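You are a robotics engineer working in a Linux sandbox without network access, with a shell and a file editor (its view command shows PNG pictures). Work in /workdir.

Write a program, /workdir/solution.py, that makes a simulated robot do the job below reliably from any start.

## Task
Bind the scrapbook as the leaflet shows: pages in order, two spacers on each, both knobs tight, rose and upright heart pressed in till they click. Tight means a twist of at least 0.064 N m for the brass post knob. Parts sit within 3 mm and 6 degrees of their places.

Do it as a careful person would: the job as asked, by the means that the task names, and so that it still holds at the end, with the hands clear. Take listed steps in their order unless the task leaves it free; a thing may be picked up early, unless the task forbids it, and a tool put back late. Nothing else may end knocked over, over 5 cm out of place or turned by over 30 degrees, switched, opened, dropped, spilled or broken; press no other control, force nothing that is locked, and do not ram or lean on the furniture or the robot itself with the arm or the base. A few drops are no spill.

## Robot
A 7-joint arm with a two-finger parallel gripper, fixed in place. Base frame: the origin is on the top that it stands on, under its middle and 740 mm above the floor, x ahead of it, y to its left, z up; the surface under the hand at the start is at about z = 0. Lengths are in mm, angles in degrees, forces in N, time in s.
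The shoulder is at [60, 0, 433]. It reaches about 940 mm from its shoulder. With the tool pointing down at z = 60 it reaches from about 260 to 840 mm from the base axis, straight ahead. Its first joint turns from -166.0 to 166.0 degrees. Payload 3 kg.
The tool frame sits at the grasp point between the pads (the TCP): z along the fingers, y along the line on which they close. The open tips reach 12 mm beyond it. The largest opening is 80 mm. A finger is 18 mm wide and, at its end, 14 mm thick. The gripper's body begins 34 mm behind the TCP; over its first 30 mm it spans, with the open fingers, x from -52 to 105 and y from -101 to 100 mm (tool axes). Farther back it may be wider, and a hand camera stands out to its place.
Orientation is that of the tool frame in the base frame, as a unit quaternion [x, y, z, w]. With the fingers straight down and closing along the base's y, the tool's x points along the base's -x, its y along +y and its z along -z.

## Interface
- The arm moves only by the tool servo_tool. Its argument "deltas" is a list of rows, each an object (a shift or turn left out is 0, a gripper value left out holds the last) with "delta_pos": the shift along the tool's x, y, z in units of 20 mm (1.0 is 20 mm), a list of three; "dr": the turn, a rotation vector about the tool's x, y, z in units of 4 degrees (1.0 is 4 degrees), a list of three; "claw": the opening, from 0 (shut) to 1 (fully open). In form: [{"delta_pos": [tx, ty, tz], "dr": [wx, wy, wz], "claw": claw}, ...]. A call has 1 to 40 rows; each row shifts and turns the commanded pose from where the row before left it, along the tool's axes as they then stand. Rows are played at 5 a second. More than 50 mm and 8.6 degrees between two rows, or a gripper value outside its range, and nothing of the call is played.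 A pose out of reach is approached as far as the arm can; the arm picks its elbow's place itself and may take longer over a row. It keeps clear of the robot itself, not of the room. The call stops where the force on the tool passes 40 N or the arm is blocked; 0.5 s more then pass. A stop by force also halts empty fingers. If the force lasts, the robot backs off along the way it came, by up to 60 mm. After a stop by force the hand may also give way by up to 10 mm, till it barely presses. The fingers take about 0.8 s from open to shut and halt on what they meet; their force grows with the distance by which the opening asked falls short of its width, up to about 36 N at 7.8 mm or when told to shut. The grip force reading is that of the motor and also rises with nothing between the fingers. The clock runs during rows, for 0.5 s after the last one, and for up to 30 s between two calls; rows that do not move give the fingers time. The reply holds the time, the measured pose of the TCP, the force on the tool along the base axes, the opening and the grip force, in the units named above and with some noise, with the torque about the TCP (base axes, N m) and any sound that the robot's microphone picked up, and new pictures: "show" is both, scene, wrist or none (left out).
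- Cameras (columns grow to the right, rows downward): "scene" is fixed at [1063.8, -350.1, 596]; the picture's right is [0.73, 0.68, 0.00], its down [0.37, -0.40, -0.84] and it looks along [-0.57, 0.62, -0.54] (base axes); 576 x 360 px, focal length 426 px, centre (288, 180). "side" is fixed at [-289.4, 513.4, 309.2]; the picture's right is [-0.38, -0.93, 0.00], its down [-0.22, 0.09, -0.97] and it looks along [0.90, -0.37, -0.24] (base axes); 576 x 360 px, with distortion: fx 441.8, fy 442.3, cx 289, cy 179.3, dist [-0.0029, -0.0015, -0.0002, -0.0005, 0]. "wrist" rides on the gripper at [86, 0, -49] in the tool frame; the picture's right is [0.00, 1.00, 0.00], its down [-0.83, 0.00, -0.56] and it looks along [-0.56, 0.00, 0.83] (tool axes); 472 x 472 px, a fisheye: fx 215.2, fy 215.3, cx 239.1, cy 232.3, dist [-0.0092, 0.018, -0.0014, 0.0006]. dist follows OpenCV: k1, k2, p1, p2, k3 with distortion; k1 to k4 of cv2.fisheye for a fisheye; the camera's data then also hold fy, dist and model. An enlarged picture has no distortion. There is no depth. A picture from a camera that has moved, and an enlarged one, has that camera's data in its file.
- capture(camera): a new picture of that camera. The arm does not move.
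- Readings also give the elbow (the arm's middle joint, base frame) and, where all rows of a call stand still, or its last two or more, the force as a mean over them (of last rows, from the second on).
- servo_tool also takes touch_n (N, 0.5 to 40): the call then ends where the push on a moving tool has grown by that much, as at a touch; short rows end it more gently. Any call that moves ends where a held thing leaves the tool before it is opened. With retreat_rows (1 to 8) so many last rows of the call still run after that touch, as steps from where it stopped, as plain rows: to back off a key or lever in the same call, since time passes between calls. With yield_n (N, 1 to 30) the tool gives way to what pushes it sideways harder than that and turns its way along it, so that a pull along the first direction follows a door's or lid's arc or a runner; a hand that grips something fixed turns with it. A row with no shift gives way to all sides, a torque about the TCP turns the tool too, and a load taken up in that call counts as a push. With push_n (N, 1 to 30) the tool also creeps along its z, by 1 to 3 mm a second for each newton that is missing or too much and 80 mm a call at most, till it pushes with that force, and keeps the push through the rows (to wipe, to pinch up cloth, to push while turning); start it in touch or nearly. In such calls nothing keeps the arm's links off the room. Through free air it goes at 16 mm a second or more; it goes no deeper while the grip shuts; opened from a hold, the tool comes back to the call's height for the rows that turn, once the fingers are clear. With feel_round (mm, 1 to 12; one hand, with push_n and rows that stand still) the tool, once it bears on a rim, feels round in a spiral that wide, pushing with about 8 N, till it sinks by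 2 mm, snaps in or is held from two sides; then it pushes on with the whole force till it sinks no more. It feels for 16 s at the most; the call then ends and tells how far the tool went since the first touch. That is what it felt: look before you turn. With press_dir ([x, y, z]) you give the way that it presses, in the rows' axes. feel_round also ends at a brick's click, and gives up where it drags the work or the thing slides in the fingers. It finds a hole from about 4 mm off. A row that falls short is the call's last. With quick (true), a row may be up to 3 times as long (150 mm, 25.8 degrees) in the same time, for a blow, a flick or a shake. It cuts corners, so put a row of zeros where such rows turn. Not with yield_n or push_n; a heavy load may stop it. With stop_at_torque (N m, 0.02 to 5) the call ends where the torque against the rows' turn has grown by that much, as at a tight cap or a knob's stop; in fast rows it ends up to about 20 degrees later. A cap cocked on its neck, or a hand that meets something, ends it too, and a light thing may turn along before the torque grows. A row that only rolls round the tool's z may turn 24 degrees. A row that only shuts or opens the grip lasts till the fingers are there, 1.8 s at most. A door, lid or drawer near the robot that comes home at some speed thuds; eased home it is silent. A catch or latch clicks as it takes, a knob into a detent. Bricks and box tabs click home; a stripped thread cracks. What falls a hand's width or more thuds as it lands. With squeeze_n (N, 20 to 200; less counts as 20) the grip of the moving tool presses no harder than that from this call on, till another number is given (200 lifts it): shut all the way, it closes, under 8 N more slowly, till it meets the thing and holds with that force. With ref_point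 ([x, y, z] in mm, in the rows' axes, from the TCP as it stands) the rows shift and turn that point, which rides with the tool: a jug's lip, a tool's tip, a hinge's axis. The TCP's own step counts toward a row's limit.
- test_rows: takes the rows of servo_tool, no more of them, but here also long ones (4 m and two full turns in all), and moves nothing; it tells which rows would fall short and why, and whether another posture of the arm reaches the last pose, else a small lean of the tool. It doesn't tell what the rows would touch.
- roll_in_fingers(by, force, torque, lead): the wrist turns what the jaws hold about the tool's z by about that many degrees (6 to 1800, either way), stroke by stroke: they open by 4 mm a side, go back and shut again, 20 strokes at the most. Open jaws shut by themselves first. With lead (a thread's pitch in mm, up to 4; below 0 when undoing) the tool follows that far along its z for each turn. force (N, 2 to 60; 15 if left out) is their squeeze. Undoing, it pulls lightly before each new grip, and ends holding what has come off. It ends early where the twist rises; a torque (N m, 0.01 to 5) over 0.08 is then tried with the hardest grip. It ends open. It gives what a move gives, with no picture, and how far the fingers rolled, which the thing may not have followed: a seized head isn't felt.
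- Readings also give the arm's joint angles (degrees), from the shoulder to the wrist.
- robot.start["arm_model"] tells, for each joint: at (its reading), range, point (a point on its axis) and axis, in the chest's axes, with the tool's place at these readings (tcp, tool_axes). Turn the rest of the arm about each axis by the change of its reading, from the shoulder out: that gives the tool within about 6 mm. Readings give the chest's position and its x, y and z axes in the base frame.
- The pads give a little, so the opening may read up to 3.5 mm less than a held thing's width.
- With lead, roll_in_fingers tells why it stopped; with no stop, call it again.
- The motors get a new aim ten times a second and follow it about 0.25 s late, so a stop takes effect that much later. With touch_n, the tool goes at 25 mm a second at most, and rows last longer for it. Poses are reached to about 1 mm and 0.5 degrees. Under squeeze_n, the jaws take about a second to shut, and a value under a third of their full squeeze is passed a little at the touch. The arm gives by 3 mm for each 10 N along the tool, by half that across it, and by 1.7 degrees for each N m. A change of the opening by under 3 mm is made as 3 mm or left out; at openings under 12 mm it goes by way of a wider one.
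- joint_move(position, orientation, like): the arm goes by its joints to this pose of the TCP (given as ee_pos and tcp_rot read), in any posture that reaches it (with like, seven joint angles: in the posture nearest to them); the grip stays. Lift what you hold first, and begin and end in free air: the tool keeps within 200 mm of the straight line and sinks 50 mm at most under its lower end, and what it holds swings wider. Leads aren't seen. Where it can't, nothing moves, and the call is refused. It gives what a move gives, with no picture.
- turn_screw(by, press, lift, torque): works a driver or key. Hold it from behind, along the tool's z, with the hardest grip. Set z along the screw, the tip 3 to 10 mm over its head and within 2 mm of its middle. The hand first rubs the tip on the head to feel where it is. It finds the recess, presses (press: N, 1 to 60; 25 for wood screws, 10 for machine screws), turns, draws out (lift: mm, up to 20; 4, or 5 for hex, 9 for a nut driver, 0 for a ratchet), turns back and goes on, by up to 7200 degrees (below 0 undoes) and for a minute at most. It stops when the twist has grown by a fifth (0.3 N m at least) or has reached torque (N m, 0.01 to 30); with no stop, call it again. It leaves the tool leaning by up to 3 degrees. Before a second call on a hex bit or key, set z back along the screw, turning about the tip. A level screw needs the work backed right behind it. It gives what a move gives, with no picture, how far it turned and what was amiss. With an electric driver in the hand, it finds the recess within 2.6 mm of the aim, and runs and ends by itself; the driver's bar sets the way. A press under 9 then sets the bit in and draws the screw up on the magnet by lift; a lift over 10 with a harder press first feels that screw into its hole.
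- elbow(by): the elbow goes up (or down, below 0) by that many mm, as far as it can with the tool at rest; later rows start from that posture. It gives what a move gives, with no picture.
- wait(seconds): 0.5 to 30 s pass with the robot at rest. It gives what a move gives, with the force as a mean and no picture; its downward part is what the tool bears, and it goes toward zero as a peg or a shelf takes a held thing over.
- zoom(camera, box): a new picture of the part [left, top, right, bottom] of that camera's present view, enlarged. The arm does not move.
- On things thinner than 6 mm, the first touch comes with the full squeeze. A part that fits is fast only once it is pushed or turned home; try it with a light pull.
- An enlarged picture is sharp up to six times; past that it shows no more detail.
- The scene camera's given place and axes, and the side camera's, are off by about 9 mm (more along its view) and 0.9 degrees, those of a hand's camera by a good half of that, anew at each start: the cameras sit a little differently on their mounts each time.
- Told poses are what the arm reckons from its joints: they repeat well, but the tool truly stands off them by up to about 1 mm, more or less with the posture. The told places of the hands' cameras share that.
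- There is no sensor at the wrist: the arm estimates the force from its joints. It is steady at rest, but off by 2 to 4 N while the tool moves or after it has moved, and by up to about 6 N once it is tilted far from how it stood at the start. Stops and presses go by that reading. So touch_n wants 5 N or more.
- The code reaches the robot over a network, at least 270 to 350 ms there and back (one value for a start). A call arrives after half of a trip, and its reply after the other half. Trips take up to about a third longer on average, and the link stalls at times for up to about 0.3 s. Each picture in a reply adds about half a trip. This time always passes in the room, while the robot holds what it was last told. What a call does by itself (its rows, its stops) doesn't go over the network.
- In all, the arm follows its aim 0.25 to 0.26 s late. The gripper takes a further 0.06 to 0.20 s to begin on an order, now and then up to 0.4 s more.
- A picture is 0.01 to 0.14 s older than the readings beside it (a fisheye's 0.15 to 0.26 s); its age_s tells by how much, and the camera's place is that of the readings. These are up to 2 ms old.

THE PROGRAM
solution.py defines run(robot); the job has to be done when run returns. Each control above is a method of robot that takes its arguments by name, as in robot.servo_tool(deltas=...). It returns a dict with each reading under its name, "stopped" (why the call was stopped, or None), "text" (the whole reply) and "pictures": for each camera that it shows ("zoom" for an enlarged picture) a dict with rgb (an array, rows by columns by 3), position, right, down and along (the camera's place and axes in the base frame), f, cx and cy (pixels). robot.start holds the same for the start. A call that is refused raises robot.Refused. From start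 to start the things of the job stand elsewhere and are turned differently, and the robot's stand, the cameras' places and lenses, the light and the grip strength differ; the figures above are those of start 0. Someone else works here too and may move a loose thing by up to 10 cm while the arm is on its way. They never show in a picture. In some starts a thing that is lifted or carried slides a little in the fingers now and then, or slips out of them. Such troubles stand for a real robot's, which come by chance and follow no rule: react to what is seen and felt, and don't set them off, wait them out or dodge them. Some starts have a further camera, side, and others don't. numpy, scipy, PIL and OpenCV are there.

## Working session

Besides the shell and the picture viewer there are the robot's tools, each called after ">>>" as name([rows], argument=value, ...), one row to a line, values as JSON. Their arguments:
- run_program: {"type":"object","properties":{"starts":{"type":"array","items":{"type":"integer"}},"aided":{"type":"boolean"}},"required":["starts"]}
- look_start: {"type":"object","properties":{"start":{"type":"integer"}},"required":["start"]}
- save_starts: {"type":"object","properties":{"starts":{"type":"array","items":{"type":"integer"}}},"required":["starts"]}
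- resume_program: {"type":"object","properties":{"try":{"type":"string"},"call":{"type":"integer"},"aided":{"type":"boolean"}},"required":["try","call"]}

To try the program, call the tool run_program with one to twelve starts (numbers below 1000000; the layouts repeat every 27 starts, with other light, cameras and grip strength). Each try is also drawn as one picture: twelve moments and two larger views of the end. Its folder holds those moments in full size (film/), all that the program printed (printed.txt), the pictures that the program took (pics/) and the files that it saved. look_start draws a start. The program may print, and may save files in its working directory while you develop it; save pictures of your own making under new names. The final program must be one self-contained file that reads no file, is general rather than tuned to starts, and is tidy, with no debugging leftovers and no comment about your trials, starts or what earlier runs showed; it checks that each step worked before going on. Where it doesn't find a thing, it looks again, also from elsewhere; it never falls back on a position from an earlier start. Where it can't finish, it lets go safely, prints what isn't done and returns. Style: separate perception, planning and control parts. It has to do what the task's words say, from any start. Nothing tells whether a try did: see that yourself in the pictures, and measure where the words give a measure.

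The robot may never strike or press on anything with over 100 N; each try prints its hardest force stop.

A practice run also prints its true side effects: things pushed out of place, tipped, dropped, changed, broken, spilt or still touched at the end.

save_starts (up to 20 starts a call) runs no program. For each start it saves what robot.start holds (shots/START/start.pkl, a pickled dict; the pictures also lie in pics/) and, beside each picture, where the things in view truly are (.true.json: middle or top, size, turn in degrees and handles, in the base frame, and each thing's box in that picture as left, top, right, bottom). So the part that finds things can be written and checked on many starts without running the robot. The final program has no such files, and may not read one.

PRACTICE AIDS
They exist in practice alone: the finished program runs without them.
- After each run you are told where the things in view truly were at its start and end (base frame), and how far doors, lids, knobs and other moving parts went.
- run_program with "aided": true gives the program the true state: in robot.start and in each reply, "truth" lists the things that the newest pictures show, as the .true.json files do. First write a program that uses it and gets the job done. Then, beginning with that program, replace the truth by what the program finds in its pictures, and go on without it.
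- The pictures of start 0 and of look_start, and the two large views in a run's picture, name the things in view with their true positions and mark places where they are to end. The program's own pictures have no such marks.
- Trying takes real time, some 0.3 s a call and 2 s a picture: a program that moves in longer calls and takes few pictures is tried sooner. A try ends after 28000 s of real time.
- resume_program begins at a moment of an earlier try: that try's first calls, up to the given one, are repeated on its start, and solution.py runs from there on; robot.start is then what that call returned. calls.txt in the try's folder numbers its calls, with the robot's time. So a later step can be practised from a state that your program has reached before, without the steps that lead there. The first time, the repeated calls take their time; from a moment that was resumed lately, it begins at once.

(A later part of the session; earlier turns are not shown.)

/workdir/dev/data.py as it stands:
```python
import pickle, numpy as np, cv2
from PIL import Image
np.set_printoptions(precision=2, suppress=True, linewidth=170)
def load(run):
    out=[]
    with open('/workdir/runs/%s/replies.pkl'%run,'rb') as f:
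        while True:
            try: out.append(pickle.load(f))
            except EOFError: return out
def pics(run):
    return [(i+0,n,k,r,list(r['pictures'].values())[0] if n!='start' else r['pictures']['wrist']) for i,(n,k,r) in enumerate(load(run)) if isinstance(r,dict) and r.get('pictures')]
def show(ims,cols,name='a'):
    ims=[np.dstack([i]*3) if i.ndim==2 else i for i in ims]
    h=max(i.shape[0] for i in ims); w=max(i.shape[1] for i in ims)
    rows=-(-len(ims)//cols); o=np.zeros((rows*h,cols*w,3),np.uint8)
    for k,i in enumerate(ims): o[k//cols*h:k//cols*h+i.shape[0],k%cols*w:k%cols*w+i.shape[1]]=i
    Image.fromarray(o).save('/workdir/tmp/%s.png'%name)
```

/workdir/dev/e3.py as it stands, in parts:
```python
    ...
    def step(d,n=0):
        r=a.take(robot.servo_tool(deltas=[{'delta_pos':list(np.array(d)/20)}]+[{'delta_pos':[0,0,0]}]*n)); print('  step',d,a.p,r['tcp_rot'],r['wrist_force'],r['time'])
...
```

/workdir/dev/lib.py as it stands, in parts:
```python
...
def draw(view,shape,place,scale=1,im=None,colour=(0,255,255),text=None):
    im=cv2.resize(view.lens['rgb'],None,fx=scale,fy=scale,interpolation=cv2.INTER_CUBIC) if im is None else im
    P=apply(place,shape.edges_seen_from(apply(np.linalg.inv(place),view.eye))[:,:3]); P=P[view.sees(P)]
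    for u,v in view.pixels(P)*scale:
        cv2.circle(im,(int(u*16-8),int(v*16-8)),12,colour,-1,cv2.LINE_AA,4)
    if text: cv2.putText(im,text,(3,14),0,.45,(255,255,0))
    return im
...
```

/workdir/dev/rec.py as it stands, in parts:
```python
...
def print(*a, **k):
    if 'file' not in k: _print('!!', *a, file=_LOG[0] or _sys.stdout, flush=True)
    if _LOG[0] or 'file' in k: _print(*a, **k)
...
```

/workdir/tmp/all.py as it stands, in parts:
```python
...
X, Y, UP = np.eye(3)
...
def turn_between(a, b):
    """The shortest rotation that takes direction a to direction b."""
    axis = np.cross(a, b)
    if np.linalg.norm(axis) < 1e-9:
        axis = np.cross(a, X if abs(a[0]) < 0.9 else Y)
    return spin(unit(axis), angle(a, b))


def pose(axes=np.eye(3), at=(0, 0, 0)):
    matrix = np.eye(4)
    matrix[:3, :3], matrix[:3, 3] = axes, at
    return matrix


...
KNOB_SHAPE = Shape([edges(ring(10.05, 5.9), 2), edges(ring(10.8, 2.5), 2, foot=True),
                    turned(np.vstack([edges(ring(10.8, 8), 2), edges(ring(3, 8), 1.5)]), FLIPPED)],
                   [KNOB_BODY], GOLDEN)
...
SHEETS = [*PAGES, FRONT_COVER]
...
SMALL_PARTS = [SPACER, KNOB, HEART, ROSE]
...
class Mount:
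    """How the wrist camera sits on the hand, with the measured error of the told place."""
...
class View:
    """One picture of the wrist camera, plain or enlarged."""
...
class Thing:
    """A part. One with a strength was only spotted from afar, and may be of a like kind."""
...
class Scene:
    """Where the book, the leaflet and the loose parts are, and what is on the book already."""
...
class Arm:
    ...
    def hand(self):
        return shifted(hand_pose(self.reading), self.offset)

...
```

>>> run_program(starts=[0,6,12,13])

```text
start 0: the program ran to its end; ended at 1666 s after 927 calls; force stops 0; side effects: none; picture: runs/014_start0/film.png
truly, at the start (base frame, mm): pink album page middle [184.0, 375.0, 16.0], turned 109.0 degrees; pearl spacer middle [546.0, 82.0, 4.0], turned -26.0 degrees; pearl spacer middle [342.0, 73.0, 4.0], turned 50.0 degrees; green album page middle [786.0, 102.0, 15.0], turned 143.0 degrees; pearl spacer middle [370.0, 258.0, 15.0], turned -76.0 degrees; pearl spacer middle [323.0, 210.0, 15.0], turned -155.0 degrees; yellow album page middle [222.0, 204.0, 16.0], turned 80.0 degrees; pearl spacer middle [559.0, 198.0, 15.0], turned 175.0 degrees; pearl spacer middle [558.0, 361.0, 15.0], turned -22.0 degrees; blue album page middle [737.0, 321.0, 16.0], turned -115.0 degrees; pearl spacer middle [277.0, 306.0, 15.0], turned -29.0 degrees; pearl spacer middle [350.0, 298.0, 15.0], turned 125.0 degrees; front cover middle [470.0, 321.0, 17.0], turned 0.0 degrees; brass post knob middle [582.0, 154.0, 19.0], turned 63.0 degrees; brass post knob middle [598.0, 210.0, 19.0], turned 0.0 degrees; red paper rose middle [578.0, 263.0, 23.0], turned -24.0 degrees
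truly, at the end (base frame, mm): pink album page middle [476.0, 195.0, 28.0], turned 0.0 degrees; pearl spacer middle [422.0, 167.0, 61.0], turned -23.0 degrees; green album page middle [476.0, 195.0, 39.0], turned 0.0 degrees; pearl spacer middle [422.0, 223.0, 50.0], turned -82.0 degrees; pearl spacer middle [422.0, 167.0, 40.0], turned -166.0 degrees; yellow album page middle [476.0, 195.0, 49.0], turned 0.0 degrees; pearl spacer middle [422.0, 222.0, 40.0], turned -178.0 degrees; pearl spacer middle [422.0, 223.0, 29.0], turned -21.0 degrees; blue album page middle [476.0, 195.0, 60.0], turned 0.0 degrees; pearl spacer middle [422.0, 167.0, 29.0], turned -65.0 degrees; pearl spacer middle [422.0, 167.0, 50.0], turned 113.0 degrees; front cover middle [470.0, 194.0, 71.0], turned -1.0 degrees; brass post knob middle [422.0, 167.0, 77.0], turned 102.0 degrees; brass post knob middle [422.0, 223.0, 77.0], turned 14.0 degrees; red paper rose middle [578.0, 263.0, 23.0], turned -24.0 degrees; heart charm middle [483.0, 212.0, 84.0], turned 2.0 degrees
heart: a heart is not where it was
heart: no heart was found
heart: no heart was found
heart: no heart was found
heart: no heart was found
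heart: no heart was found
heart: no heart was found
heart: no heart was found
heart: no heart was found
heart: no heart was found
Stopped: too many tries. Not done: heart, rose.

start 6: the program ran to its end; ended at 1062 s after 723 calls; force stops 0; side effects: none; picture: runs/014_start6/film.png
truly, at the start (base frame, mm): pink album page middle [-5.0, 339.0, 16.0], turned 55.0 degrees; pearl spacer middle [264.0, 281.0, 15.0], turned 99.0 degrees; pearl spacer middle [341.0, 312.0, 4.0], turned 126.0 degrees; green album page middle [531.0, 494.0, 12.0], turned 36.0 degrees; pearl spacer middle [132.0, 453.0, 15.0], turned -44.0 degrees; pearl spacer middle [76.0, 440.0, 15.0], turned 174.0 degrees; yellow album page middle [163.0, 281.0, 16.0], turned 45.0 degrees; pearl spacer middle [193.0, 415.0, 15.0], turned 80.0 degrees; pearl spacer middle [84.0, 306.0, 15.0], turned 139.0 degrees; blue album page middle [445.0, 698.0, 16.0], turned 18.0 degrees; pearl spacer middle [158.0, 373.0, 15.0], turned 81.0 degrees; pearl spacer middle [173.0, 484.0, 15.0], turned 45.0 degrees; front cover middle [247.0, 559.0, 17.0], turned 45.0 degrees; brass post knob middle [446.0, 542.0, 19.0], turned -22.0 degrees; brass post knob middle [403.0, 583.0, 19.0], turned -9.0 degrees; red paper rose middle [370.0, 618.0, 28.0], turned 45.0 degrees
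truly, at the end (base frame, mm): pink album page middle [340.0, 475.0, 28.0], turned 45.0 degrees; pearl spacer middle [282.0, 457.0, 30.0], turned 110.0 degrees; pearl spacer middle [281.0, 456.0, 61.0], turned 161.0 degrees; green album page middle [340.0, 475.0, 39.0], turned 45.0 degrees; pearl spacer middle [321.0, 417.0, 50.0], turned -65.0 degrees; pearl spacer middle [76.0, 440.0, 15.0], turned 174.0 degrees; yellow album page middle [340.0, 475.0, 49.0], turned 45.0 degrees; pearl spacer middle [321.0, 417.0, 40.0], turned 70.0 degrees; blue album page middle [340.0, 474.0, 60.0], turned 45.0 degrees; pearl spacer middle [322.0, 417.0, 29.0], turned 63.0 degrees; pearl spacer middle [282.0, 456.0, 50.0], turned 25.0 degrees; front cover middle [247.0, 559.0, 17.0], turned 45.0 degrees; brass post knob middle [446.0, 542.0, 19.0], turned -22.0 degrees; brass post knob middle [403.0, 583.0, 19.0], turned -10.0 degrees; red paper rose middle [370.0, 618.0, 28.0], turned 45.0 degrees; heart charm middle [311.0, 644.0, 18.0], turned 69.0 degrees
lower spacer on the blue page: no spacer was found
lower spacer on the blue page: no spacer was found
lower spacer on the blue page: no spacer was found
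lower spacer on the blue page: no spacer was found
lower spacer on the blue page: no spacer was found
lower spacer on the blue page: no spacer was found
lower spacer on the blue page: no spacer was found
lower spacer on the blue page: no spacer was found
lower spacer on the blue page: no spacer was found
lower spacer on the blue page: no spacer was found
lower spacer on the blue page: no spacer was found
lower spacer on the blue page: no spacer was found
lower spacer on the blue page: no spacer was found
lower spacer on the blue page: no spacer was found
Stopped: too many tries. Not done: lower spacer on the blue page, front cover, upper knob, lower knob, heart, rose.

start 12: the program ran to its end; ended at 2233 s after 1359 calls; force stops 0; side effects: none; picture: runs/014_start12/film.png
truly, at the start (base frame, mm): pink album page middle [803.0, 268.0, 16.0], turned 126.0 degrees; pearl spacer middle [421.0, 186.0, 15.0], turned -150.0 degrees; pearl spacer middle [412.0, 233.0, 4.0], turned 160.0 degrees; green album page middle [273.0, 71.0, 14.0], turned -117.0 degrees; pearl spacer middle [639.0, 161.0, 15.0], turned 41.0 degrees; pearl spacer middle [605.0, 223.0, 15.0], turned -135.0 degrees; yellow album page middle [685.0, 356.0, 16.0], turned -135.0 degrees; pearl spacer middle [505.0, 49.0, 15.0], turned 99.0 degrees; blue album page middle [432.0, -186.0, 15.0], turned -14.0 degrees; pearl spacer middle [730.0, 183.0, 15.0], turned 169.0 degrees; pearl spacer middle [699.0, 119.0, 15.0], turned 159.0 degrees; front cover middle [602.0, 77.0, 17.0], turned -135.0 degrees; brass post knob middle [448.0, 64.0, 19.0], turned 129.0 degrees; brass post knob middle [367.0, -88.0, 19.0], turned -116.0 degrees; red paper rose middle [479.0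, 18.0, 28.0], turned -135.0 degrees; heart charm middle [503.0, -41.0, 18.0], turned 6.0 degrees
truly, at the end (base frame, mm): pink album page middle [508.0, 161.0, 28.0], turned -135.0 degrees; pearl spacer middle [527.0, 219.0, 40.0], turned -144.0 degrees; pearl spacer middle [567.0, 180.0, 61.0], turned 150.0 degrees; green album page middle [509.0, 161.0, 39.0], turned -135.0 degrees; pearl spacer middle [567.0, 180.0, 50.0], turned 44.0 degrees; pearl spacer middle [527.0, 219.0, 50.0], turned -125.0 degrees; yellow album page middle [509.0, 161.0, 49.0], turned -135.0 degrees; pearl spacer middle [567.0, 180.0, 40.0], turned 109.0 degrees; blue album page middle [509.0, 161.0, 60.0], turned -134.0 degrees; pearl spacer middle [566.0, 180.0, 29.0], turned 173.0 degrees; pearl spacer middle [527.0, 219.0, 61.0], turned 172.0 degrees; front cover middle [514.0, 165.0, 71.0], turned -134.0 degrees; brass post knob middle [527.0, 220.0, 77.0], turned 133.0 degrees; brass post knob middle [567.0, 180.0, 77.0], turned -77.0 degrees; red paper rose middle [479.0, 18.0, 28.0], turned -135.0 degrees; heart charm middle [503.0, -41.0, 18.0], turned 6.0 degrees
lower spacer on the green page: a spacer is not where it was
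yellow page: the yellow page is not where it was
lower spacer on the blue page: no spacer was found
lower spacer on the blue page: no spacer was found
lower spacer on the blue page: no spacer was found
lower spacer on the blue page: no spacer was found
lower spacer on the blue page: no spacer was found
lower spacer on the blue page: a spacer is not where it was
lower spacer on the blue page: no spacer was found
lower spacer on the blue page: no spacer was found
lower spacer on the blue page: no spacer was found
lower spacer on the blue page: a spacer is not where it was
Stopped: too many tries. Not done: lower knob, heart, rose.

start 13: the program ran to its end; ended at 939 s after 602 calls; force stops 0; side effects: none; picture: runs/014_start13/film.png
truly, at the start (base frame, mm): pink album page middle [155.0, 396.0, 16.0], turned 42.0 degrees; pearl spacer middle [421.0, 169.0, 15.0], turned 105.0 degrees; pearl spacer middle [519.0, 123.0, 4.0], turned 84.0 degrees; green album page middle [788.0, 152.0, 15.0], turned 157.0 degrees; pearl spacer middle [306.0, 315.0, 15.0], turned 13.0 degrees; pearl spacer middle [340.0, 422.0, 15.0], turned -108.0 degrees; yellow album page middle [214.0, 233.0, 16.0], turned 0.0 degrees; pearl spacer middle [372.0, 423.0, 15.0], turned 0.0 degrees; pearl spacer middle [442.0, 323.0, 15.0], turned -100.0 degrees; blue album page middle [747.0, 397.0, 16.0], turned 175.0 degrees; pearl spacer middle [363.0, 291.0, 15.0], turned -104.0 degrees; pearl spacer middle [324.0, 272.0, 15.0], turned 60.0 degrees; front cover middle [472.0, 395.0, 17.0], turned 0.0 degrees; brass post knob middle [726.0, 317.0, 19.0], turned 135.0 degrees; brass post knob middle [598.0, 260.0, 19.0], turned 0.0 degrees; red paper rose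 middle [599.0, 325.0, 28.0], turned 0.0 degrees
truly, at the end (base frame, mm): pink album page middle [476.0, 244.0, 28.0], turned 0.0 degrees; pearl spacer middle [387.0, 192.0, 15.0], turned 74.0 degrees; pearl spacer middle [422.0, 272.0, 51.0], turned 100.0 degrees; green album page middle [476.0, 245.0, 39.0], turned 0.0 degrees; pearl spacer middle [421.0, 217.0, 29.0], turned -12.0 degrees; pearl spacer middle [422.0, 272.0, 29.0], turned -124.0 degrees; yellow album page middle [476.0, 244.0, 49.0], turned 0.0 degrees; pearl spacer middle [421.0, 217.0, 51.0], turned -30.0 degrees; pearl spacer middle [422.0, 272.0, 40.0], turned -100.0 degrees; blue album page middle [475.0, 244.0, 60.0], turned 0.0 degrees; pearl spacer middle [363.0, 291.0, 15.0], turned -104.0 degrees; pearl spacer middle [422.0, 217.0, 40.0], turned 47.0 degrees; front cover middle [472.0, 395.0, 17.0], turned 0.0 degrees; brass post knob middle [726.0, 317.0, 19.0], turned 135.0 degrees; brass post knob middle [598.0, 260.0, 19.0], turned 0.0 degrees; red paper rose middle [599.0, 325.0, 28.0], turned 0.0 degrees
upper spacer on the pink page: a spacer is not where it was
upper spacer on the pink page: the move was cut short
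upper spacer on the pink page: a spacer is not where it was
upper spacer on the pink page: the move was cut short
upper spacer on the pink page: a spacer is not where it was
lower spacer on the yellow page: a spacer is not where it was
blue page: there is no free spot for the blue page
blue page: there is no free spot for the blue page
blue page: there is no free spot for the blue page
blue page: there is no free spot for the blue page
blue page: there is no free spot for the blue page
blue page: there is no free spot for the blue page
blue page: there is no free spot for the blue page
blue page: there is no free spot for the blue page
blue page: there is no free spot for the blue page
blue page: there is no free spot for the blue page
blue page: there is no free spot for the blue page
blue page: there is no free spot for the blue page
blue page: there is no free spot for the blue page
blue page: there is no free spot for the blue page
Stopped: too many tries. Not done: blue page, upper spacer on the blue page, lower spacer on the blue page, front cover, upper knob, lower knob, heart, rose.
```

```bash
cd /workdir; L=runs/014_start0/log.txt; awk '/======== upper knob/{f=1} f' $L | grep -v "test_rows\|zoom box\|capture" | cut -c1-250 | sed 's/; mean force[^;]*//; s/; q\[[^;]*//' | head -120 | grep -v "  #.* go deltas=[0-9]* t[^h]*$" | head -70
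```

```text
> do ======== upper knob (call 503)
< recognise heart [620.0, 363.6, 18.0] t41.6 y-45.4 (3.8s)
< is_there True heart [620.0, 363.6, 18.0] t41.6 y-45.4 [0.68, 0.57] 
< recognise spacer [594.4, 393.0, 8.1] t90.0 y63.4 
< is_there False spacer [594.4, 393.0, 8.1] t90.0 y63.4 [0.09, 0.25] 
< recognise knob [597.5, 210.3, 19.5] t0.0 y-19.2 (2.2s)
< is_there True knob [597.5, 210.3, 19.5] t0.0 y-19.2 [0.81, 0.55] 
< choose_pick cost 1.3 w22 part at [-0.24, -0.0, 6.01] z-axis [-7.0, -0.0] grasp [598.4, 210.0, 25.4] h-19 p-7 tw321 drop [350.2, 320.8, 25.0] h-0 p-7 tw315 (1.6s)
  #520 w1139 go deltas=4 touch_n=8 t746.5 ; [598.4, 209.3, 38.1] ; F[0.8, -2.0, 0.9] ; w29.7 
  #522 w1142 go deltas=6 touch_n=8 t750.0 ; [598.7, 209.7, 25.5] ; F[1.1, -2.6, 2.0] ; w29.7 
  #523 w1146 go deltas=2 squeeze_n=200 t751.5 ; [598.6, 209.6, 25.5] ; F[1.7, -2.9, 1.1] ; w21.1 
< measure_hold part at [-3.82, 0.22, 7.88] z-axis [-6.2, 0.8] 0.65 (expected part at [-0.21, -0.02, 6.45] z-axis [-7.0, -0.4]) turn 1.7 
> put_down 
  #529 w1159 go deltas=9 touch_n=6 t761.0 ; [528.5, -5.5, 15.0] ; F[1.2, 0.1, 0.4] ; w21.1 
< recognise knob [527.8, -5.0, 8.2] t0.0 y-5.3 (2.1s)
< is_there True knob [527.8, -5.0, 8.2] t0.0 y-5.3 [0.75, 0.63] 
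< choose_pick cost 0.1 w22 part at [0.0, -0.0, 6.0] z-axis [0.0, -0.0] grasp [527.8, -5.0, 14.2] h-35 p0 tw325 drop [421.7, 223.3, 82.7] h-15 p0 tw313 
  #541 w1179 go deltas=4 touch_n=8 t777.9 ; [527.8, -5.5, 24.9] ; F[0.6, 0.7, 1.0] ; w29.7 
  #546 w1185 go deltas=6 touch_n=8 t785.2 ; [527.7, -5.8, 15.0] ; F[1.4, 0.4, 0.0] ; w29.7 
  #551 w1191 go deltas=2 squeeze_n=200 t791.8 ; [528.7, -4.9, 14.7] ; F[0.6, -1.1, -0.5] ; w20.8 
< measure_hold part at [-1.27, 0.2, 6.76] z-axis [-0.5, 0.1] 0.66 (expected part at [-0.08, 0.01, 6.15] z-axis [0.1, 0.2]) turn 0.8 
> put_down 
  #557 w1205 go deltas=9 touch_n=6 t800.5 ; [569.6, 39.4, 15.7] ; F[0.0, -0.1, -0.7] ; w20.8 
< recognise knob [568.6, 39.8, 8.2] t0.0 y-2.1 (3.7s)
< is_there True knob [568.6, 39.8, 8.2] t0.0 y-2.1 [0.76, 0.64] 
< choose_pick cost 0.1 w22 part at [0.0, -0.0, 6.0] z-axis [0.0, -0.0] grasp [568.6, 39.8, 14.2] h-32 p-0 tw323 drop [421.7, 223.3, 82.7] h-15 p0 tw313 
  #569 w1226 go deltas=4 touch_n=8 t819.4 ; [569.0, 39.1, 26.8] ; F[0.7, -0.4, -0.6] ; w29.7 
  #570 w1228 go deltas=6 touch_n=8 t821.5 ; [568.9, 39.4, 14.5] ; F[0.4, -1.1, 0.2] ; w29.7 
  #571 w1230 go deltas=2 squeeze_n=200 t823.1 ; [569.0, 39.3, 14.7] ; F[0.5, -1.2, 0.2] ; w20.8 
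< measure_hold part at [-0.65, 0.3, 6.67] z-axis [-0.4, -0.6] 0.64 (expected part at [0.15, 0.0, 6.48] z-axis [-0.2, 0.1]) turn 0.8 
< measure_hold part at [-0.95, 0.26, 6.91] z-axis [-0.6, -0.3] 0.68 (expected part at [-0.65, 0.3, 6.67] z-axis [-0.4, -0.6]) turn 0.4 
> insert [422.7, 223.3, 83.6] h-15 p-1 tw314
  #579 w1246 go deltas=3 touch_n=8 t833.6 ; [422.9, 222.7, 95.2] ; F[0.8, -1.2, -1.0] ; w20.8 
  #582 w1257 go deltas=10 touch_n=6 t838.5 ; [422.7, 223.3, 90.1] ; F[0.4, -1.4, -0.6] ; w20.8 ; stopped in row 7: the force on the tool changed by as much as was asked; the commanded pose now lies on
< insert True depth 1.9 left 6.5 
  #583 w1449 roll_in_fingers by=1800 force=15 torque=0.1 lead=1.0 t902.0 ; [422.6, 223.5, 86.5] ; F[-1.3, -0.8, -0.2] ; w33.8 ; fingers rolled: 1180.0 ; strokes: 7
  #584 w1605 roll_in_fingers by=1800 force=15 torque=0.1 lead=1.0 t961.9 ; [421.4, 222.2, 83.7] ; F[0.5, 0.6, -0.2] ; w32.7 ; fingers rolled: 900.0 ; strokes: 6
  #585 w1666 roll_in_fingers by=1800 force=15 torque=0.1 lead=1.0 t986.6 ; [420.6, 223.4, 82.9] ; F[-0.5, -1.0, -0.2] ; w32.7 ; fingers rolled: 108.0 ; strokes: 3 ; stop
< find_on_seat [-0.0, 0.2, 0.3] t0.2 y-0.4 0.71 
> do ======== lower knob (call 589)
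< recognise knob [581.4, 154.4, 19.5] t0.0 y10.8 (3.1s)
< is_there True knob [581.4, 154.4, 19.5] t0.0 y10.8 [0.74, 0.62] 
< recognise spacer [562.4, 123.2, 19.1] t90.0 y-87.0 
< is_there False spacer [562.4, 123.2, 19.1] t90.0 y-87.0 [0.21, 0.43] 
< recognise spacer [591.5, 123.6, 22.9] t71.8 y-108.6 
< is_there False spacer [591.5, 123.6, 22.9] t71.8 y-108.6 [0.41, 0.28] 
< choose_pick cost 4.1 w22 part at [-5.15, -0.0, 6.19] z-axis [25.0, -0.0] grasp [580.5, 156.2, 27.3] h116 p25 tw108 drop [524.4, -1.0, 15.9] h90 p25 tw101 (2.3s)
  #600 w1696 go deltas=4 touch_n=8 t1012.8 ; [581.4, 155.0, 39.1] ; F[-1.1, -2.7, -0.4] ; w30.0 
  #602 w1698 go deltas=6 touch_n=8 t1016.2 ; [581.9, 156.2, 27.4] ; F[-1.1, -1.2, 0.0] ; w30.0 
  #603 w1701 go deltas=2 squeeze_n=200 t1017.7 ; [581.9, 156.3, 27.5] ; F[-1.1, -1.2, 0.2] ; w21.1 
< measure_hold part at [-7.41, 0.2, 7.16] z-axis [27.1, 0.5] 0.75 (expected part at [-5.29, -0.0, 6.34] z-axis [24.9, -0.1]) turn 2.2 
> put_down 
  #609 w1716 go deltas=9 touch_n=6 t1027.2 ; [524.9, 42.9, 17.8] ; F[-0.6, -1.7, 0.2] ; w21.1 
< recognise knob [524.6, 42.2, 8.3] t0.0 y-2.9 (3.2s)
< is_there True knob [524.6, 42.2, 8.3] t0.0 y-2.9 [0.72, 0.57] 
< choose_pick cost 0.2 w22 part at [0.0, -0.0, 6.0] z-axis [0.0, -0.0] grasp [524.6, 42.2, 14.3] h132 p0 tw127 drop [421.7, 167.3, 82.7] h165 p0 tw140 
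  #622 w1734 go deltas=4 touch_n=8 t1046.2 ; [526.2, 41.8, 26.0] ; F[0.7, 0.3, 1.0] ; w30.0 
  #627 w1739 go deltas=6 touch_n=8 t1053.5 ; [525.7, 41.6, 14.6] ; F[-0.1, 0.4, 0.2] ; w30.0 
  #628 w1740 go deltas=2 squeeze_n=200 t1055.2 ; [525.7, 41.6, 14.6] ; F[0.0, 0.3, 0.0] ; w20.8 
< measure_hold part at [-0.22, 0.34, 6.6] z-axis [-0.5, -0.2] 0.65 (expected part at [0.43, -0.0, 6.19] z-axis [-0.1, -0.0]) turn 0.5 
< measure_hold part at [-0.91, 0.27, 6.92] z-axis [0.1, 0.3] 0.67 (expected part at [-0.22, 0.34, 6.6] z-axis [-0.5, -0.2]) turn 0.9 
> insert [420.8, 167.0, 83.6] h-180 p0 tw155
  #636 w1752 go deltas=3 touch_n=8 t1064.2 ; [422.0, 167.5, 95.1] ; F[1.0, 1.0, 0.6] ; w20.8 
  #641 w1764 go deltas=10 touch_n=6 t1071.5 ; [421.6, 167.1, 89.6] ; F[3.2, 0.3, 2.2] ; w20.8 ; stopped in row 7: the force on the tool changed by as much as was asked; the commanded pose now lies on the 
< insert True depth 2.3 left 6.1 
```

View /workdir/runs/014_start0/film.png

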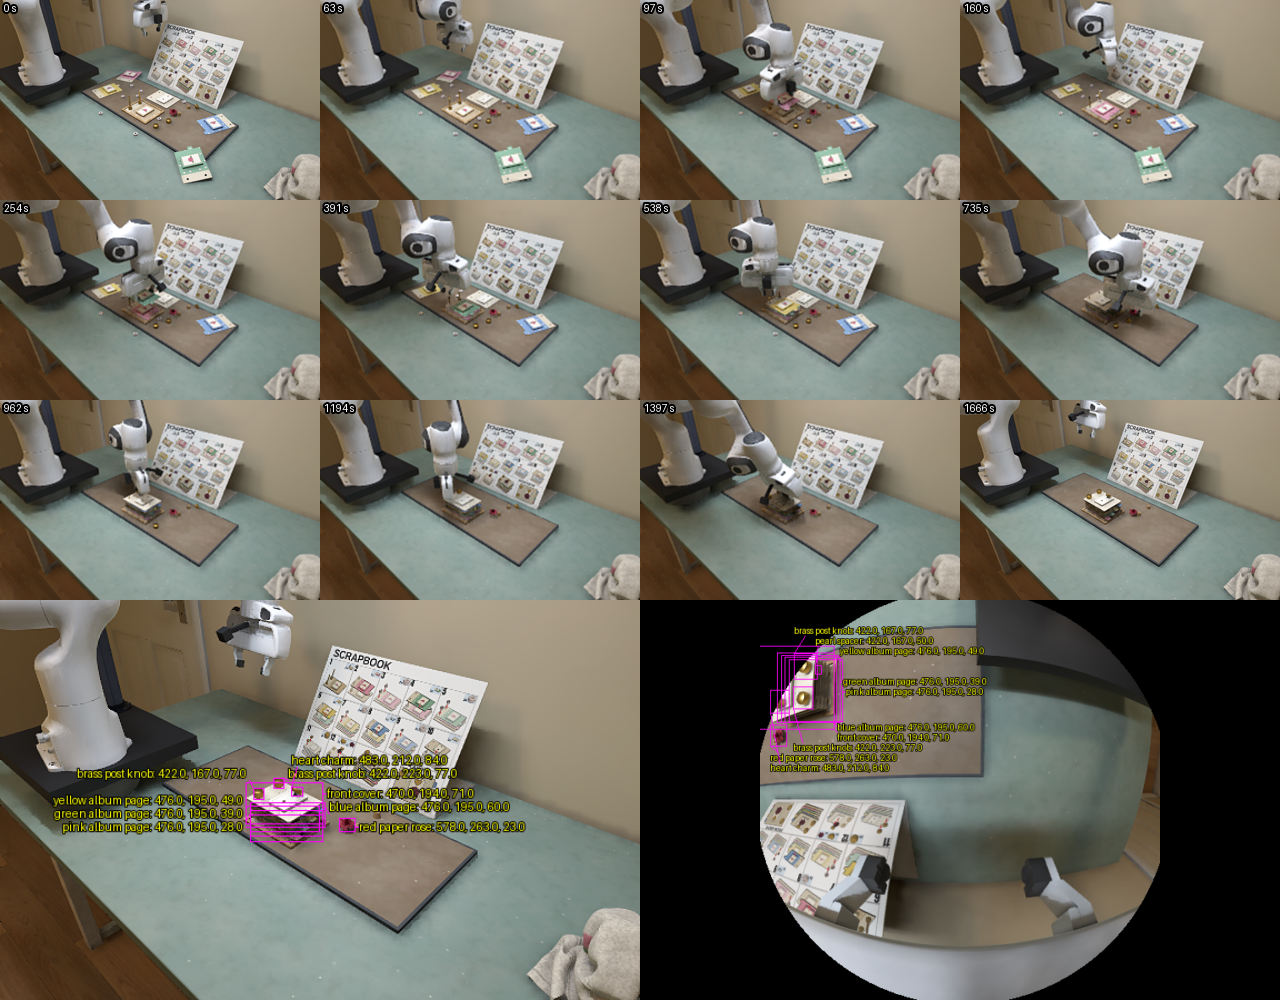

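```bash
cd /workdir; cat > dev/v.sh <<'E'
#!/bin/bash
# v.sh run from-pattern lines [all]
awk -v p="$2" 'index($0,p){f=1} f' /workdir/runs/$1/log.txt | grep -v "test_rows.*every row\|zoom box\|capture\|^< recognise" | sed 's/; mean force[^;]*//; s/ ; q\[[^;]*//; s/ w[0-9]* / /; s/deltas=/n/; s/the force on the tool changed by as much as was asked.*/TOUCH/; s/part at //g; s/z-axis //g' | if [ -z "$4" ]; then grep -v "^  #[0-9]* go [^;]*;[^;]*;[^;]*; w[0-9. ]*$\|is_there False"; else cat; fi | cut -c1-${W:-210} | head -${3:-40}
E
chmod +x dev/v.sh; dev/v.sh 014_start0 "======== heart" 26; echo; dev/v.sh 014_start12 "======== lower knob" 30; tail -3 runs/014_start12/log.txt | cut -c1-200
```

```text
> do ======== heart (call 648)
< is_there True heart [620.2, 363.7, 17.8] t41.4 y-45.0 [0.72, 0.68] 
< choose_pick cost 4.7 [7.42, -0.0, 9.16] [-55.0, -0.0] grasp [623.8, 367.3, 28.4] h-135 p-14 tw193 drop [481.7, 213.2, 91.4] h-90 p-55 tw264 
< measure_hold [5.02, 0.21, 10.05] [-55.6, 0.7] 0.82 (expected [7.09, 0.0, 9.16] [-55.2, -0.1]) turn 1.5 
> put_down 
< is_there True heart [371.4, 313.7, 17.9] t41.6 y-1.8 [0.71, 0.52] 
< choose_pick cost 2.1 [3.77, -0.0, 10.9] [-31.0, -0.0] grasp [371.6, 319.4, 27.9] h-92 p11 tw219 drop [481.7, 214.0, 92.0] h-90 p-31 tw256 
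< measure_hold [2.68, 0.01, 11.07] [-30.4, 0.2] 0.85 (expected [4.2, -0.0, 10.57] [-31.0, 0.1]) turn 0.6 
< measure_hold [1.2, -0.19, 11.91] [-30.5, 0.2] 0.80 (expected [2.68, 0.01, 11.07] [-30.4, 0.2]) turn 0.2 
> put_down 
< is_there True heart [417.3, 293.3, 17.8] t41.6 y30.1 [0.72, 0.58] 
< choose_pick cost 1.3 [3.25, -0.0, 11.57] [-20.0, -0.0] grasp [413.7, 299.6, 27.3] h-60 p22 tw251 drop [481.7, 215.5, 91.5] h-90 p-20 tw251 
< measure_hold [2.46, 0.15, 11.98] [-23.1, -1.5] 0.74 (expected [3.11, -0.02, 11.78] [-19.9, 0.1]) turn 3.7 
< measure_hold [1.6, 0.77, 12.44] [-23.2, -3.2] 0.74 (expected [2.46, 0.15, 11.98] [-23.1, -1.5]) turn 1.9 
> insert [481.7, 213.0, 93.0] h-91 p-23 tw251
  #741 go n7 touch_n=6 t1365.8 ; [482.3, 212.8, 96.0] ; F[0.3, -0.9, 1.6] ; w23.5; stopped in row 7: TOUCH
< insert False depth 1.1 left 2.6 
< measure_hold [1.04, 0.92, 13.04] [-24.4, -3.8] 0.69 (expected [1.6, 0.77, 12.44] [-23.2, -3.2]) turn 1.4 
> insert [481.6, 212.0, 93.3] h-91 p-24 tw252
  #753 go n7 touch_n=6 t1379.9 ; [481.9, 211.4, 96.0] ; F[1.2, -0.5, 1.3] ; w23.5; stopped in row 7: TOUCH
  #754 go n8 push_n=8 feel_round=3 press_dir=[0.41, 0.07, 0.91] t1397.4 ; [482.1, 209.2, 93.4] ; F[2.3, -0.3, 8.7] ; w23.5; the tool went since the first touch: [0.2, -2.2, -2.1]
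< insert True depth 3.7 left 0.0 
< find_on_seat [0.1, -0.0, 1.7] t1.2 y-9.2 0.51 
!! heart: a heart is not where it was
> recover 
> survey 

> do ======== lower knob (call 1019)
< is_there True knob [448.1, 64.1, 19.6] t0.0 y7.4 [0.8, 0.57] 
< choose_pick cost 1.0 [-0.24, -0.0, 6.01] [-7.0, -0.0] grasp [447.9, 63.1, 25.6] h-98 p-7 tw257 drop [411.8, 313.3, 14.2] h-75 p-7 tw246 (2.0s)
< measure_hold [-3.61, 0.08, 7.26] [-5.7, 1.1] 0.66 (expected [0.08, 0.0, 5.7] [-7.0, 0.1]) turn 1.8 
> put_down 
< is_there True knob [383.4, 342.1, 8.6] t0.0 y-1.8 [0.75, 0.7] 
< choose_pick cost 0.0 [0.0, -0.0, 6.0] [0.0, -0.0] grasp [383.4, 342.1, 14.6] h-62 p0 tw252 drop [527.4, 219.7, 82.9] h-90 p0 tw245 
< measure_hold [-4.58, -0.11, 7.67] [-3.9, -0.0] 0.74 (expected [-0.1, 0.01, 6.04] [-0.0, 0.2]) turn 4.0 
> put_down 
< is_there True knob [381.8, 248.4, 8.4] t0.0 y-0.1 [0.74, 0.69] 
< choose_pick cost 0.0 [0.0, -0.0, 6.0] [0.0, -0.0] grasp [381.8, 248.4, 14.4] h-75 p0 tw247 drop [527.4, 219.7, 82.9] h-90 p0 tw245 
< measure_hold [-1.65, 0.1, 6.41] [-0.7, -0.0] 0.63 (expected [-0.54, -0.01, 6.22] [-0.2, -0.1]) turn 0.5 
> put_down 
< is_there True knob [366.0, 328.0, 8.6] t0.0 y-2.3 [0.76, 0.67] 
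< choose_pick cost 0.0 [0.0, -0.0, 6.0] [0.0, -0.0] grasp [366.0, 328.0, 14.6] h-62 p0 tw251 drop [527.4, 219.7, 82.9] h-90 p0 tw245 
< measure_hold [-1.73, 0.01, 6.27] [-0.3, 0.1] 0.65 (expected [-0.27, 0.01, 5.8] [-0.1, 0.1]) turn 0.9 
> put_down 
< is_there True knob [365.7, 297.3, 8.3] t0.0 y-0.2 [0.75, 0.67] 
< choose_pick cost 0.0 [0.0, -0.0, 6.0] [0.0, -0.0] grasp [365.7, 297.3, 14.3] h-75 p0 tw241 drop [527.4, 219.7, 82.9] h-90 p0 tw245 
< measure_hold [-1.63, -0.0, 6.25] [-0.4, 0.1] 0.65 (expected [0.03, 0.0, 5.96] [-0.1, 0.1]) turn 1.1 
> put_down 
< is_there True knob [442.4, 313.0, 8.3] t0.0 y-10.0 [0.75, 0.66] 
< choose_pick cost 0.0 [0.0, -0.0, 6.0] [0.0, -0.0] grasp [442.4, 313.0, 14.3] h-85 p0 tw236 drop [527.4, 219.7, 82.9] h-105 p0 tw230 
< measure_hold [-1.34, 0.14, 5.89] [-0.5, -0.1] 0.65 (expected [-0.11, -0.0, 5.46] [-0.2, -0.0]) turn 0.4 
> put_down 
< is_there True knob [380.6, 282.8, 7.9] t0.0 y-3.9 [0.73, 0.69] 
< choose_pick cost 0.0 [0.0, -0.0, 6.0] [0.0, -0.0] grasp [380.6, 282.8, 13.9] h-94 p-0 tw225 drop [527.4, 219.7, 82.9] h-105 p0 tw230 
< measure_hold [-1.46, 0.08, 5.67] [-0.2, -0.1] 0.68 (expected [-0.36, 0.0, 5.94] [-0.1, 0.1]) turn 1.0 
> put_down 
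  #1172 go n9 touch_n=6 t1809.1 ; [440.7, 313.0, 13.2] ; F[0.5, -1.5, -0.8] ; w21.3; stopped in row 9: TOUCH
  #1358 w3409 go deltas=5 t2230.2 ; [526.2, 218.5, 138.7] ; F[0.1, -1.1, -0.3] ; w32.5 ; q[11.9, 27.5, 11.3, 132.6, -16.7, 20.7, -24.3]
  #1359 w3411 go deltas=7 t2232.5 ; [525.7, 218.9, 220.1] ; F[-0.7, -2.0, -0.1] ; w32.5 ; q[7.9, 15.6, 16.5, 134.7, -10.0, 30.3, -29.3]
END
```

```bash
cd /workdir; python - <<'E'
import re,glob,numpy as np,collections
D=collections.defaultdict(list)
for f in sorted(glob.glob('runs/014_*/log.txt')):
    for l in open(f):
        if '========' in l: step=l.split('======== ')[1].split(' (')[0]; k='spacer' if 'spacer' in step else 'sheet' if 'page' in step or 'cover' in step else step.split()[-1]
        if l.startswith('< choose_pick'): first=True
        m=re.match(r'< measure_hold part at (\[.*?\]) z-axis (\[.*?\]) ([\d.]+) \(expected part at (\[.*?\]) z-axis (\[.*?\])\) turn ([\d.]+)',l)
        if m:
            a,za,s,b,zb,t=map(eval,m.groups()); D[k,first].append((f[14:-8],np.r_[np.subtract(a,b),np.subtract(za,zb),s,t])); first=False
np.set_printoptions(precision=2,suppress=True,linewidth=150)
for k,v in D.items():
    A=np.array([x[1] for x in v]); med=np.median(A,0); print(k,len(A),'median',med,'mad',np.median(abs(A-med),0))
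    for n,x in v:
        if np.linalg.norm((x-med)[:3])>1.3 or abs(x-med)[3:5].max()>3 or x[5]<0.5: print('    ',n,x)
E
```

```text
('sheet', True) 21 median [-0.09  0.14 -0.13  0.    0.    0.8   0.3 ] mad [0.23 0.17 0.34 0.1  0.1  0.05 0.1 ]
     12 [ 18.52   0.01  23.09 -26.7   -0.1    0.8   26.7 ]
     6 [  5.49   0.01  16.89 -21.7    0.     0.61  21.7 ]
('sheet', False) 42 median [-0.01  0.02 -0.02  0.    0.    0.8   0.2 ] mad [0.13 0.05 0.13 0.1  0.1  0.03 0.1 ]
     13 [ 0.16  0.28  4.24 -1.6  -0.4   0.83  1.7 ]
     13 [-0.54  0.05 -5.39  4.7  -0.4   0.86  4.8 ]
     13 [-0.44  0.1  -7.5   7.7  -0.2   0.83  7.7 ]
     13 [ 20.52   0.    20.9  -26.1    0.5    0.83  26.1 ]
('spacer', True) 31 median [-0.5   0.09  0.22 -0.6   0.1   0.82  0.7 ] mad [0.29 0.13 0.24 0.2  0.2  0.03 0.1 ]
('spacer', False) 35 median [-0.16 -0.01  0.13  0.1   0.    0.83  0.4 ] mad [0.13 0.02 0.1  0.2  0.1  0.02 0.1 ]
     12 [-0.85 -0.07  0.79  3.9  -0.7   0.73  4.  ]
     12 [-0.5  -0.01  0.1  -4.1   0.9   0.81  4.2 ]
('knob', True) 27 median [-1.23  0.08  0.48 -0.4   0.    0.65  0.9 ] mad [0.39 0.07 0.28 0.2  0.1  0.01 0.4 ]
     0 [-3.61  0.24  1.43  0.8   1.2   0.65  1.7 ]
     12 [-3.02 -0.19  1.42  0.4  -0.8   0.65  1.1 ]
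     12 [-4.45  0.13  1.34 -3.9   0.4   0.69  3.9 ]
     12 [-3.69  0.08  1.56  1.3   1.    0.66  1.8 ]
     12 [-4.48 -0.12  1.63 -3.9  -0.2   0.74  4.  ]
     12 [-4.35 -0.04  1.75 -3.9   0.1   0.72  3.9 ]
     12 [-4.49  0.02  1.73 -2.6   0.8   0.73  2.7 ]
     12 [-4.83  0.03  1.97 -3.5   0.4   0.73  3.6 ]
('knob', False) 7 median [-0.7  -0.05  0.35  0.5   0.2   0.66  0.8 ] mad [0.38 0.05 0.11 0.2  0.2  0.01 0.3 ]
('heart', True) 3 median [-1.52  0.17  0.5  -0.4   0.1   0.82  1.5 ] mad [0.55 0.04 0.3  1.   0.7  0.03 0.9 ]
('heart', False) 3 median [-0.86  0.15  0.6  -0.1  -0.6   0.74  1.4 ] mad [0.3  0.35 0.14 0.   0.6  0.05 0.5 ]
```

```bash
cd /workdir; cat >> dev/lib.py <<'E'
import re
KINDS={k.name:k for k in SHEETS+SMALL_PARTS}
def state_of(run,n=None):
    fs=sorted(glob.glob('/workdir/runs/%s/state_*.pkl'%run),key=lambda f:int(f.split('_')[-1][:-4]))
    fs=[f for f in fs if n is None or int(f.split('_')[-1][:-4])<=n]
    d=pickle.load(open(fs[-1],'rb')); S=Scene(d['book']); S.leaflet=d['leaflet']
    def un(T):
        out=[]
        for k,p,s,t in T: out.append(Thing(KINDS[k],p,s)); out[-1].tries=t
        return out
    S.loose,S.built=un(d['loose']),un(d['built']); return S,d
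_cache={}
def view_at(run,n):
    """the picture of call n"""
    if run not in _cache:
        _cache.clear(); L=load(run); m=Mount(state_of(run)[1]['lens']); m.error=state_of(run)[1]['error']; _cache[run]=L,m
    L,m=_cache[run]
    w=[r['width'] for _,_,r in L[:n+1] if isinstance(r,dict) and 'width' in r][-1]
    v=View(list(L[n][2]['pictures'].values())[0],m,w); v.n=n; return v
def events(run,prefix):
    """(line, numbers of the picture calls before it, step)"""
    out=[]; P=[]; step=''
    for l in open('/workdir/runs/%s/log.txt'%run):
        m=re.match(r'  #(\d+) w\d+ (zoom|capture)',l)
        if m: P.append(int(m.group(1)))
        if '======== ' in l: step=l.split('======== ')[1].split(' (')[0]
        if l.startswith(prefix): out.append((l.strip(),P[-8:],step))
    return out
def bright(im,scale=1,g=0.6):
    im=cv2.resize(im,None,fx=scale,fy=scale,interpolation=cv2.INTER_CUBIC)/255.; im=np.clip(im,0,1)**g
    return np.clip(im/np.percentile(im,99.5)*255,0,255).astype(np.uint8)
def held_place(line,v,group='expected'):
    m=re.match(r'< measure_hold part at (\[.*?\]) z-axis (\[.*?\]) ([\d.]+) \(expected part at (\[.*?\]) z-axis (\[.*?\])\)',line)
    a,za,s,b,zb=map(eval,m.groups())
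    if group=='expected': a,za=b,zb
    z=np.sin(np.radians(za)); z=np.r_[z,-np.sqrt(1-z@z)]
    return v.hand@pose(turn_between(-UP,z)@np.diag([1.,-1,-1]),a)
E
cat > dev/r8.py <<'E'
from lib import *
ims=[]
for run,sel in (('014_start12',(0,1,4,12)),('014_start0',(0,1))):
    E=[e for e in events(run,'< measure_hold') if 'knob' in e[2]]
    for i in sel:
        l,P,_=E[i]; v=view_at(run,P[-1]); p=held_place(l,v); print(l[15:120])
        ims.append(draw(v,KNOB_SHAPE,p,1.5,bright(v.lens['rgb'],1.5))[150:560,150:560])
show(ims,3)
E
python dev/r8.py
```

```text
part at [-2.63, -0.2, 6.88] z-axis [0.4, -1.1] 0.65 (expected part at [0.39, -0.01, 5.46] z-axis [-0.0, -
part at [-1.24, 0.01, 6.3] z-axis [-0.4, -0.0] 0.61 (expected part at [0.13, -0.0, 5.82] z-axis [-0.1, -0
part at [-0.66, 0.11, 6.45] z-axis [-0.4, -0.2] 0.66 (expected part at [0.18, -0.0, 6.04] z-axis [0.1, -0
part at [-3.61, 0.08, 7.26] z-axis [-5.7, 1.1] 0.66 (expected part at [0.08, 0.0, 5.7] z-axis [-7.0, 0.1]
part at [-3.82, 0.22, 7.88] z-axis [-6.2, 0.8] 0.65 (expected part at [-0.21, -0.02, 6.45] z-axis [-7.0, 
part at [-1.27, 0.2, 6.76] z-axis [-0.5, 0.1] 0.66 (expected part at [-0.08, 0.01, 6.15] z-axis [0.1, 0.2
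```

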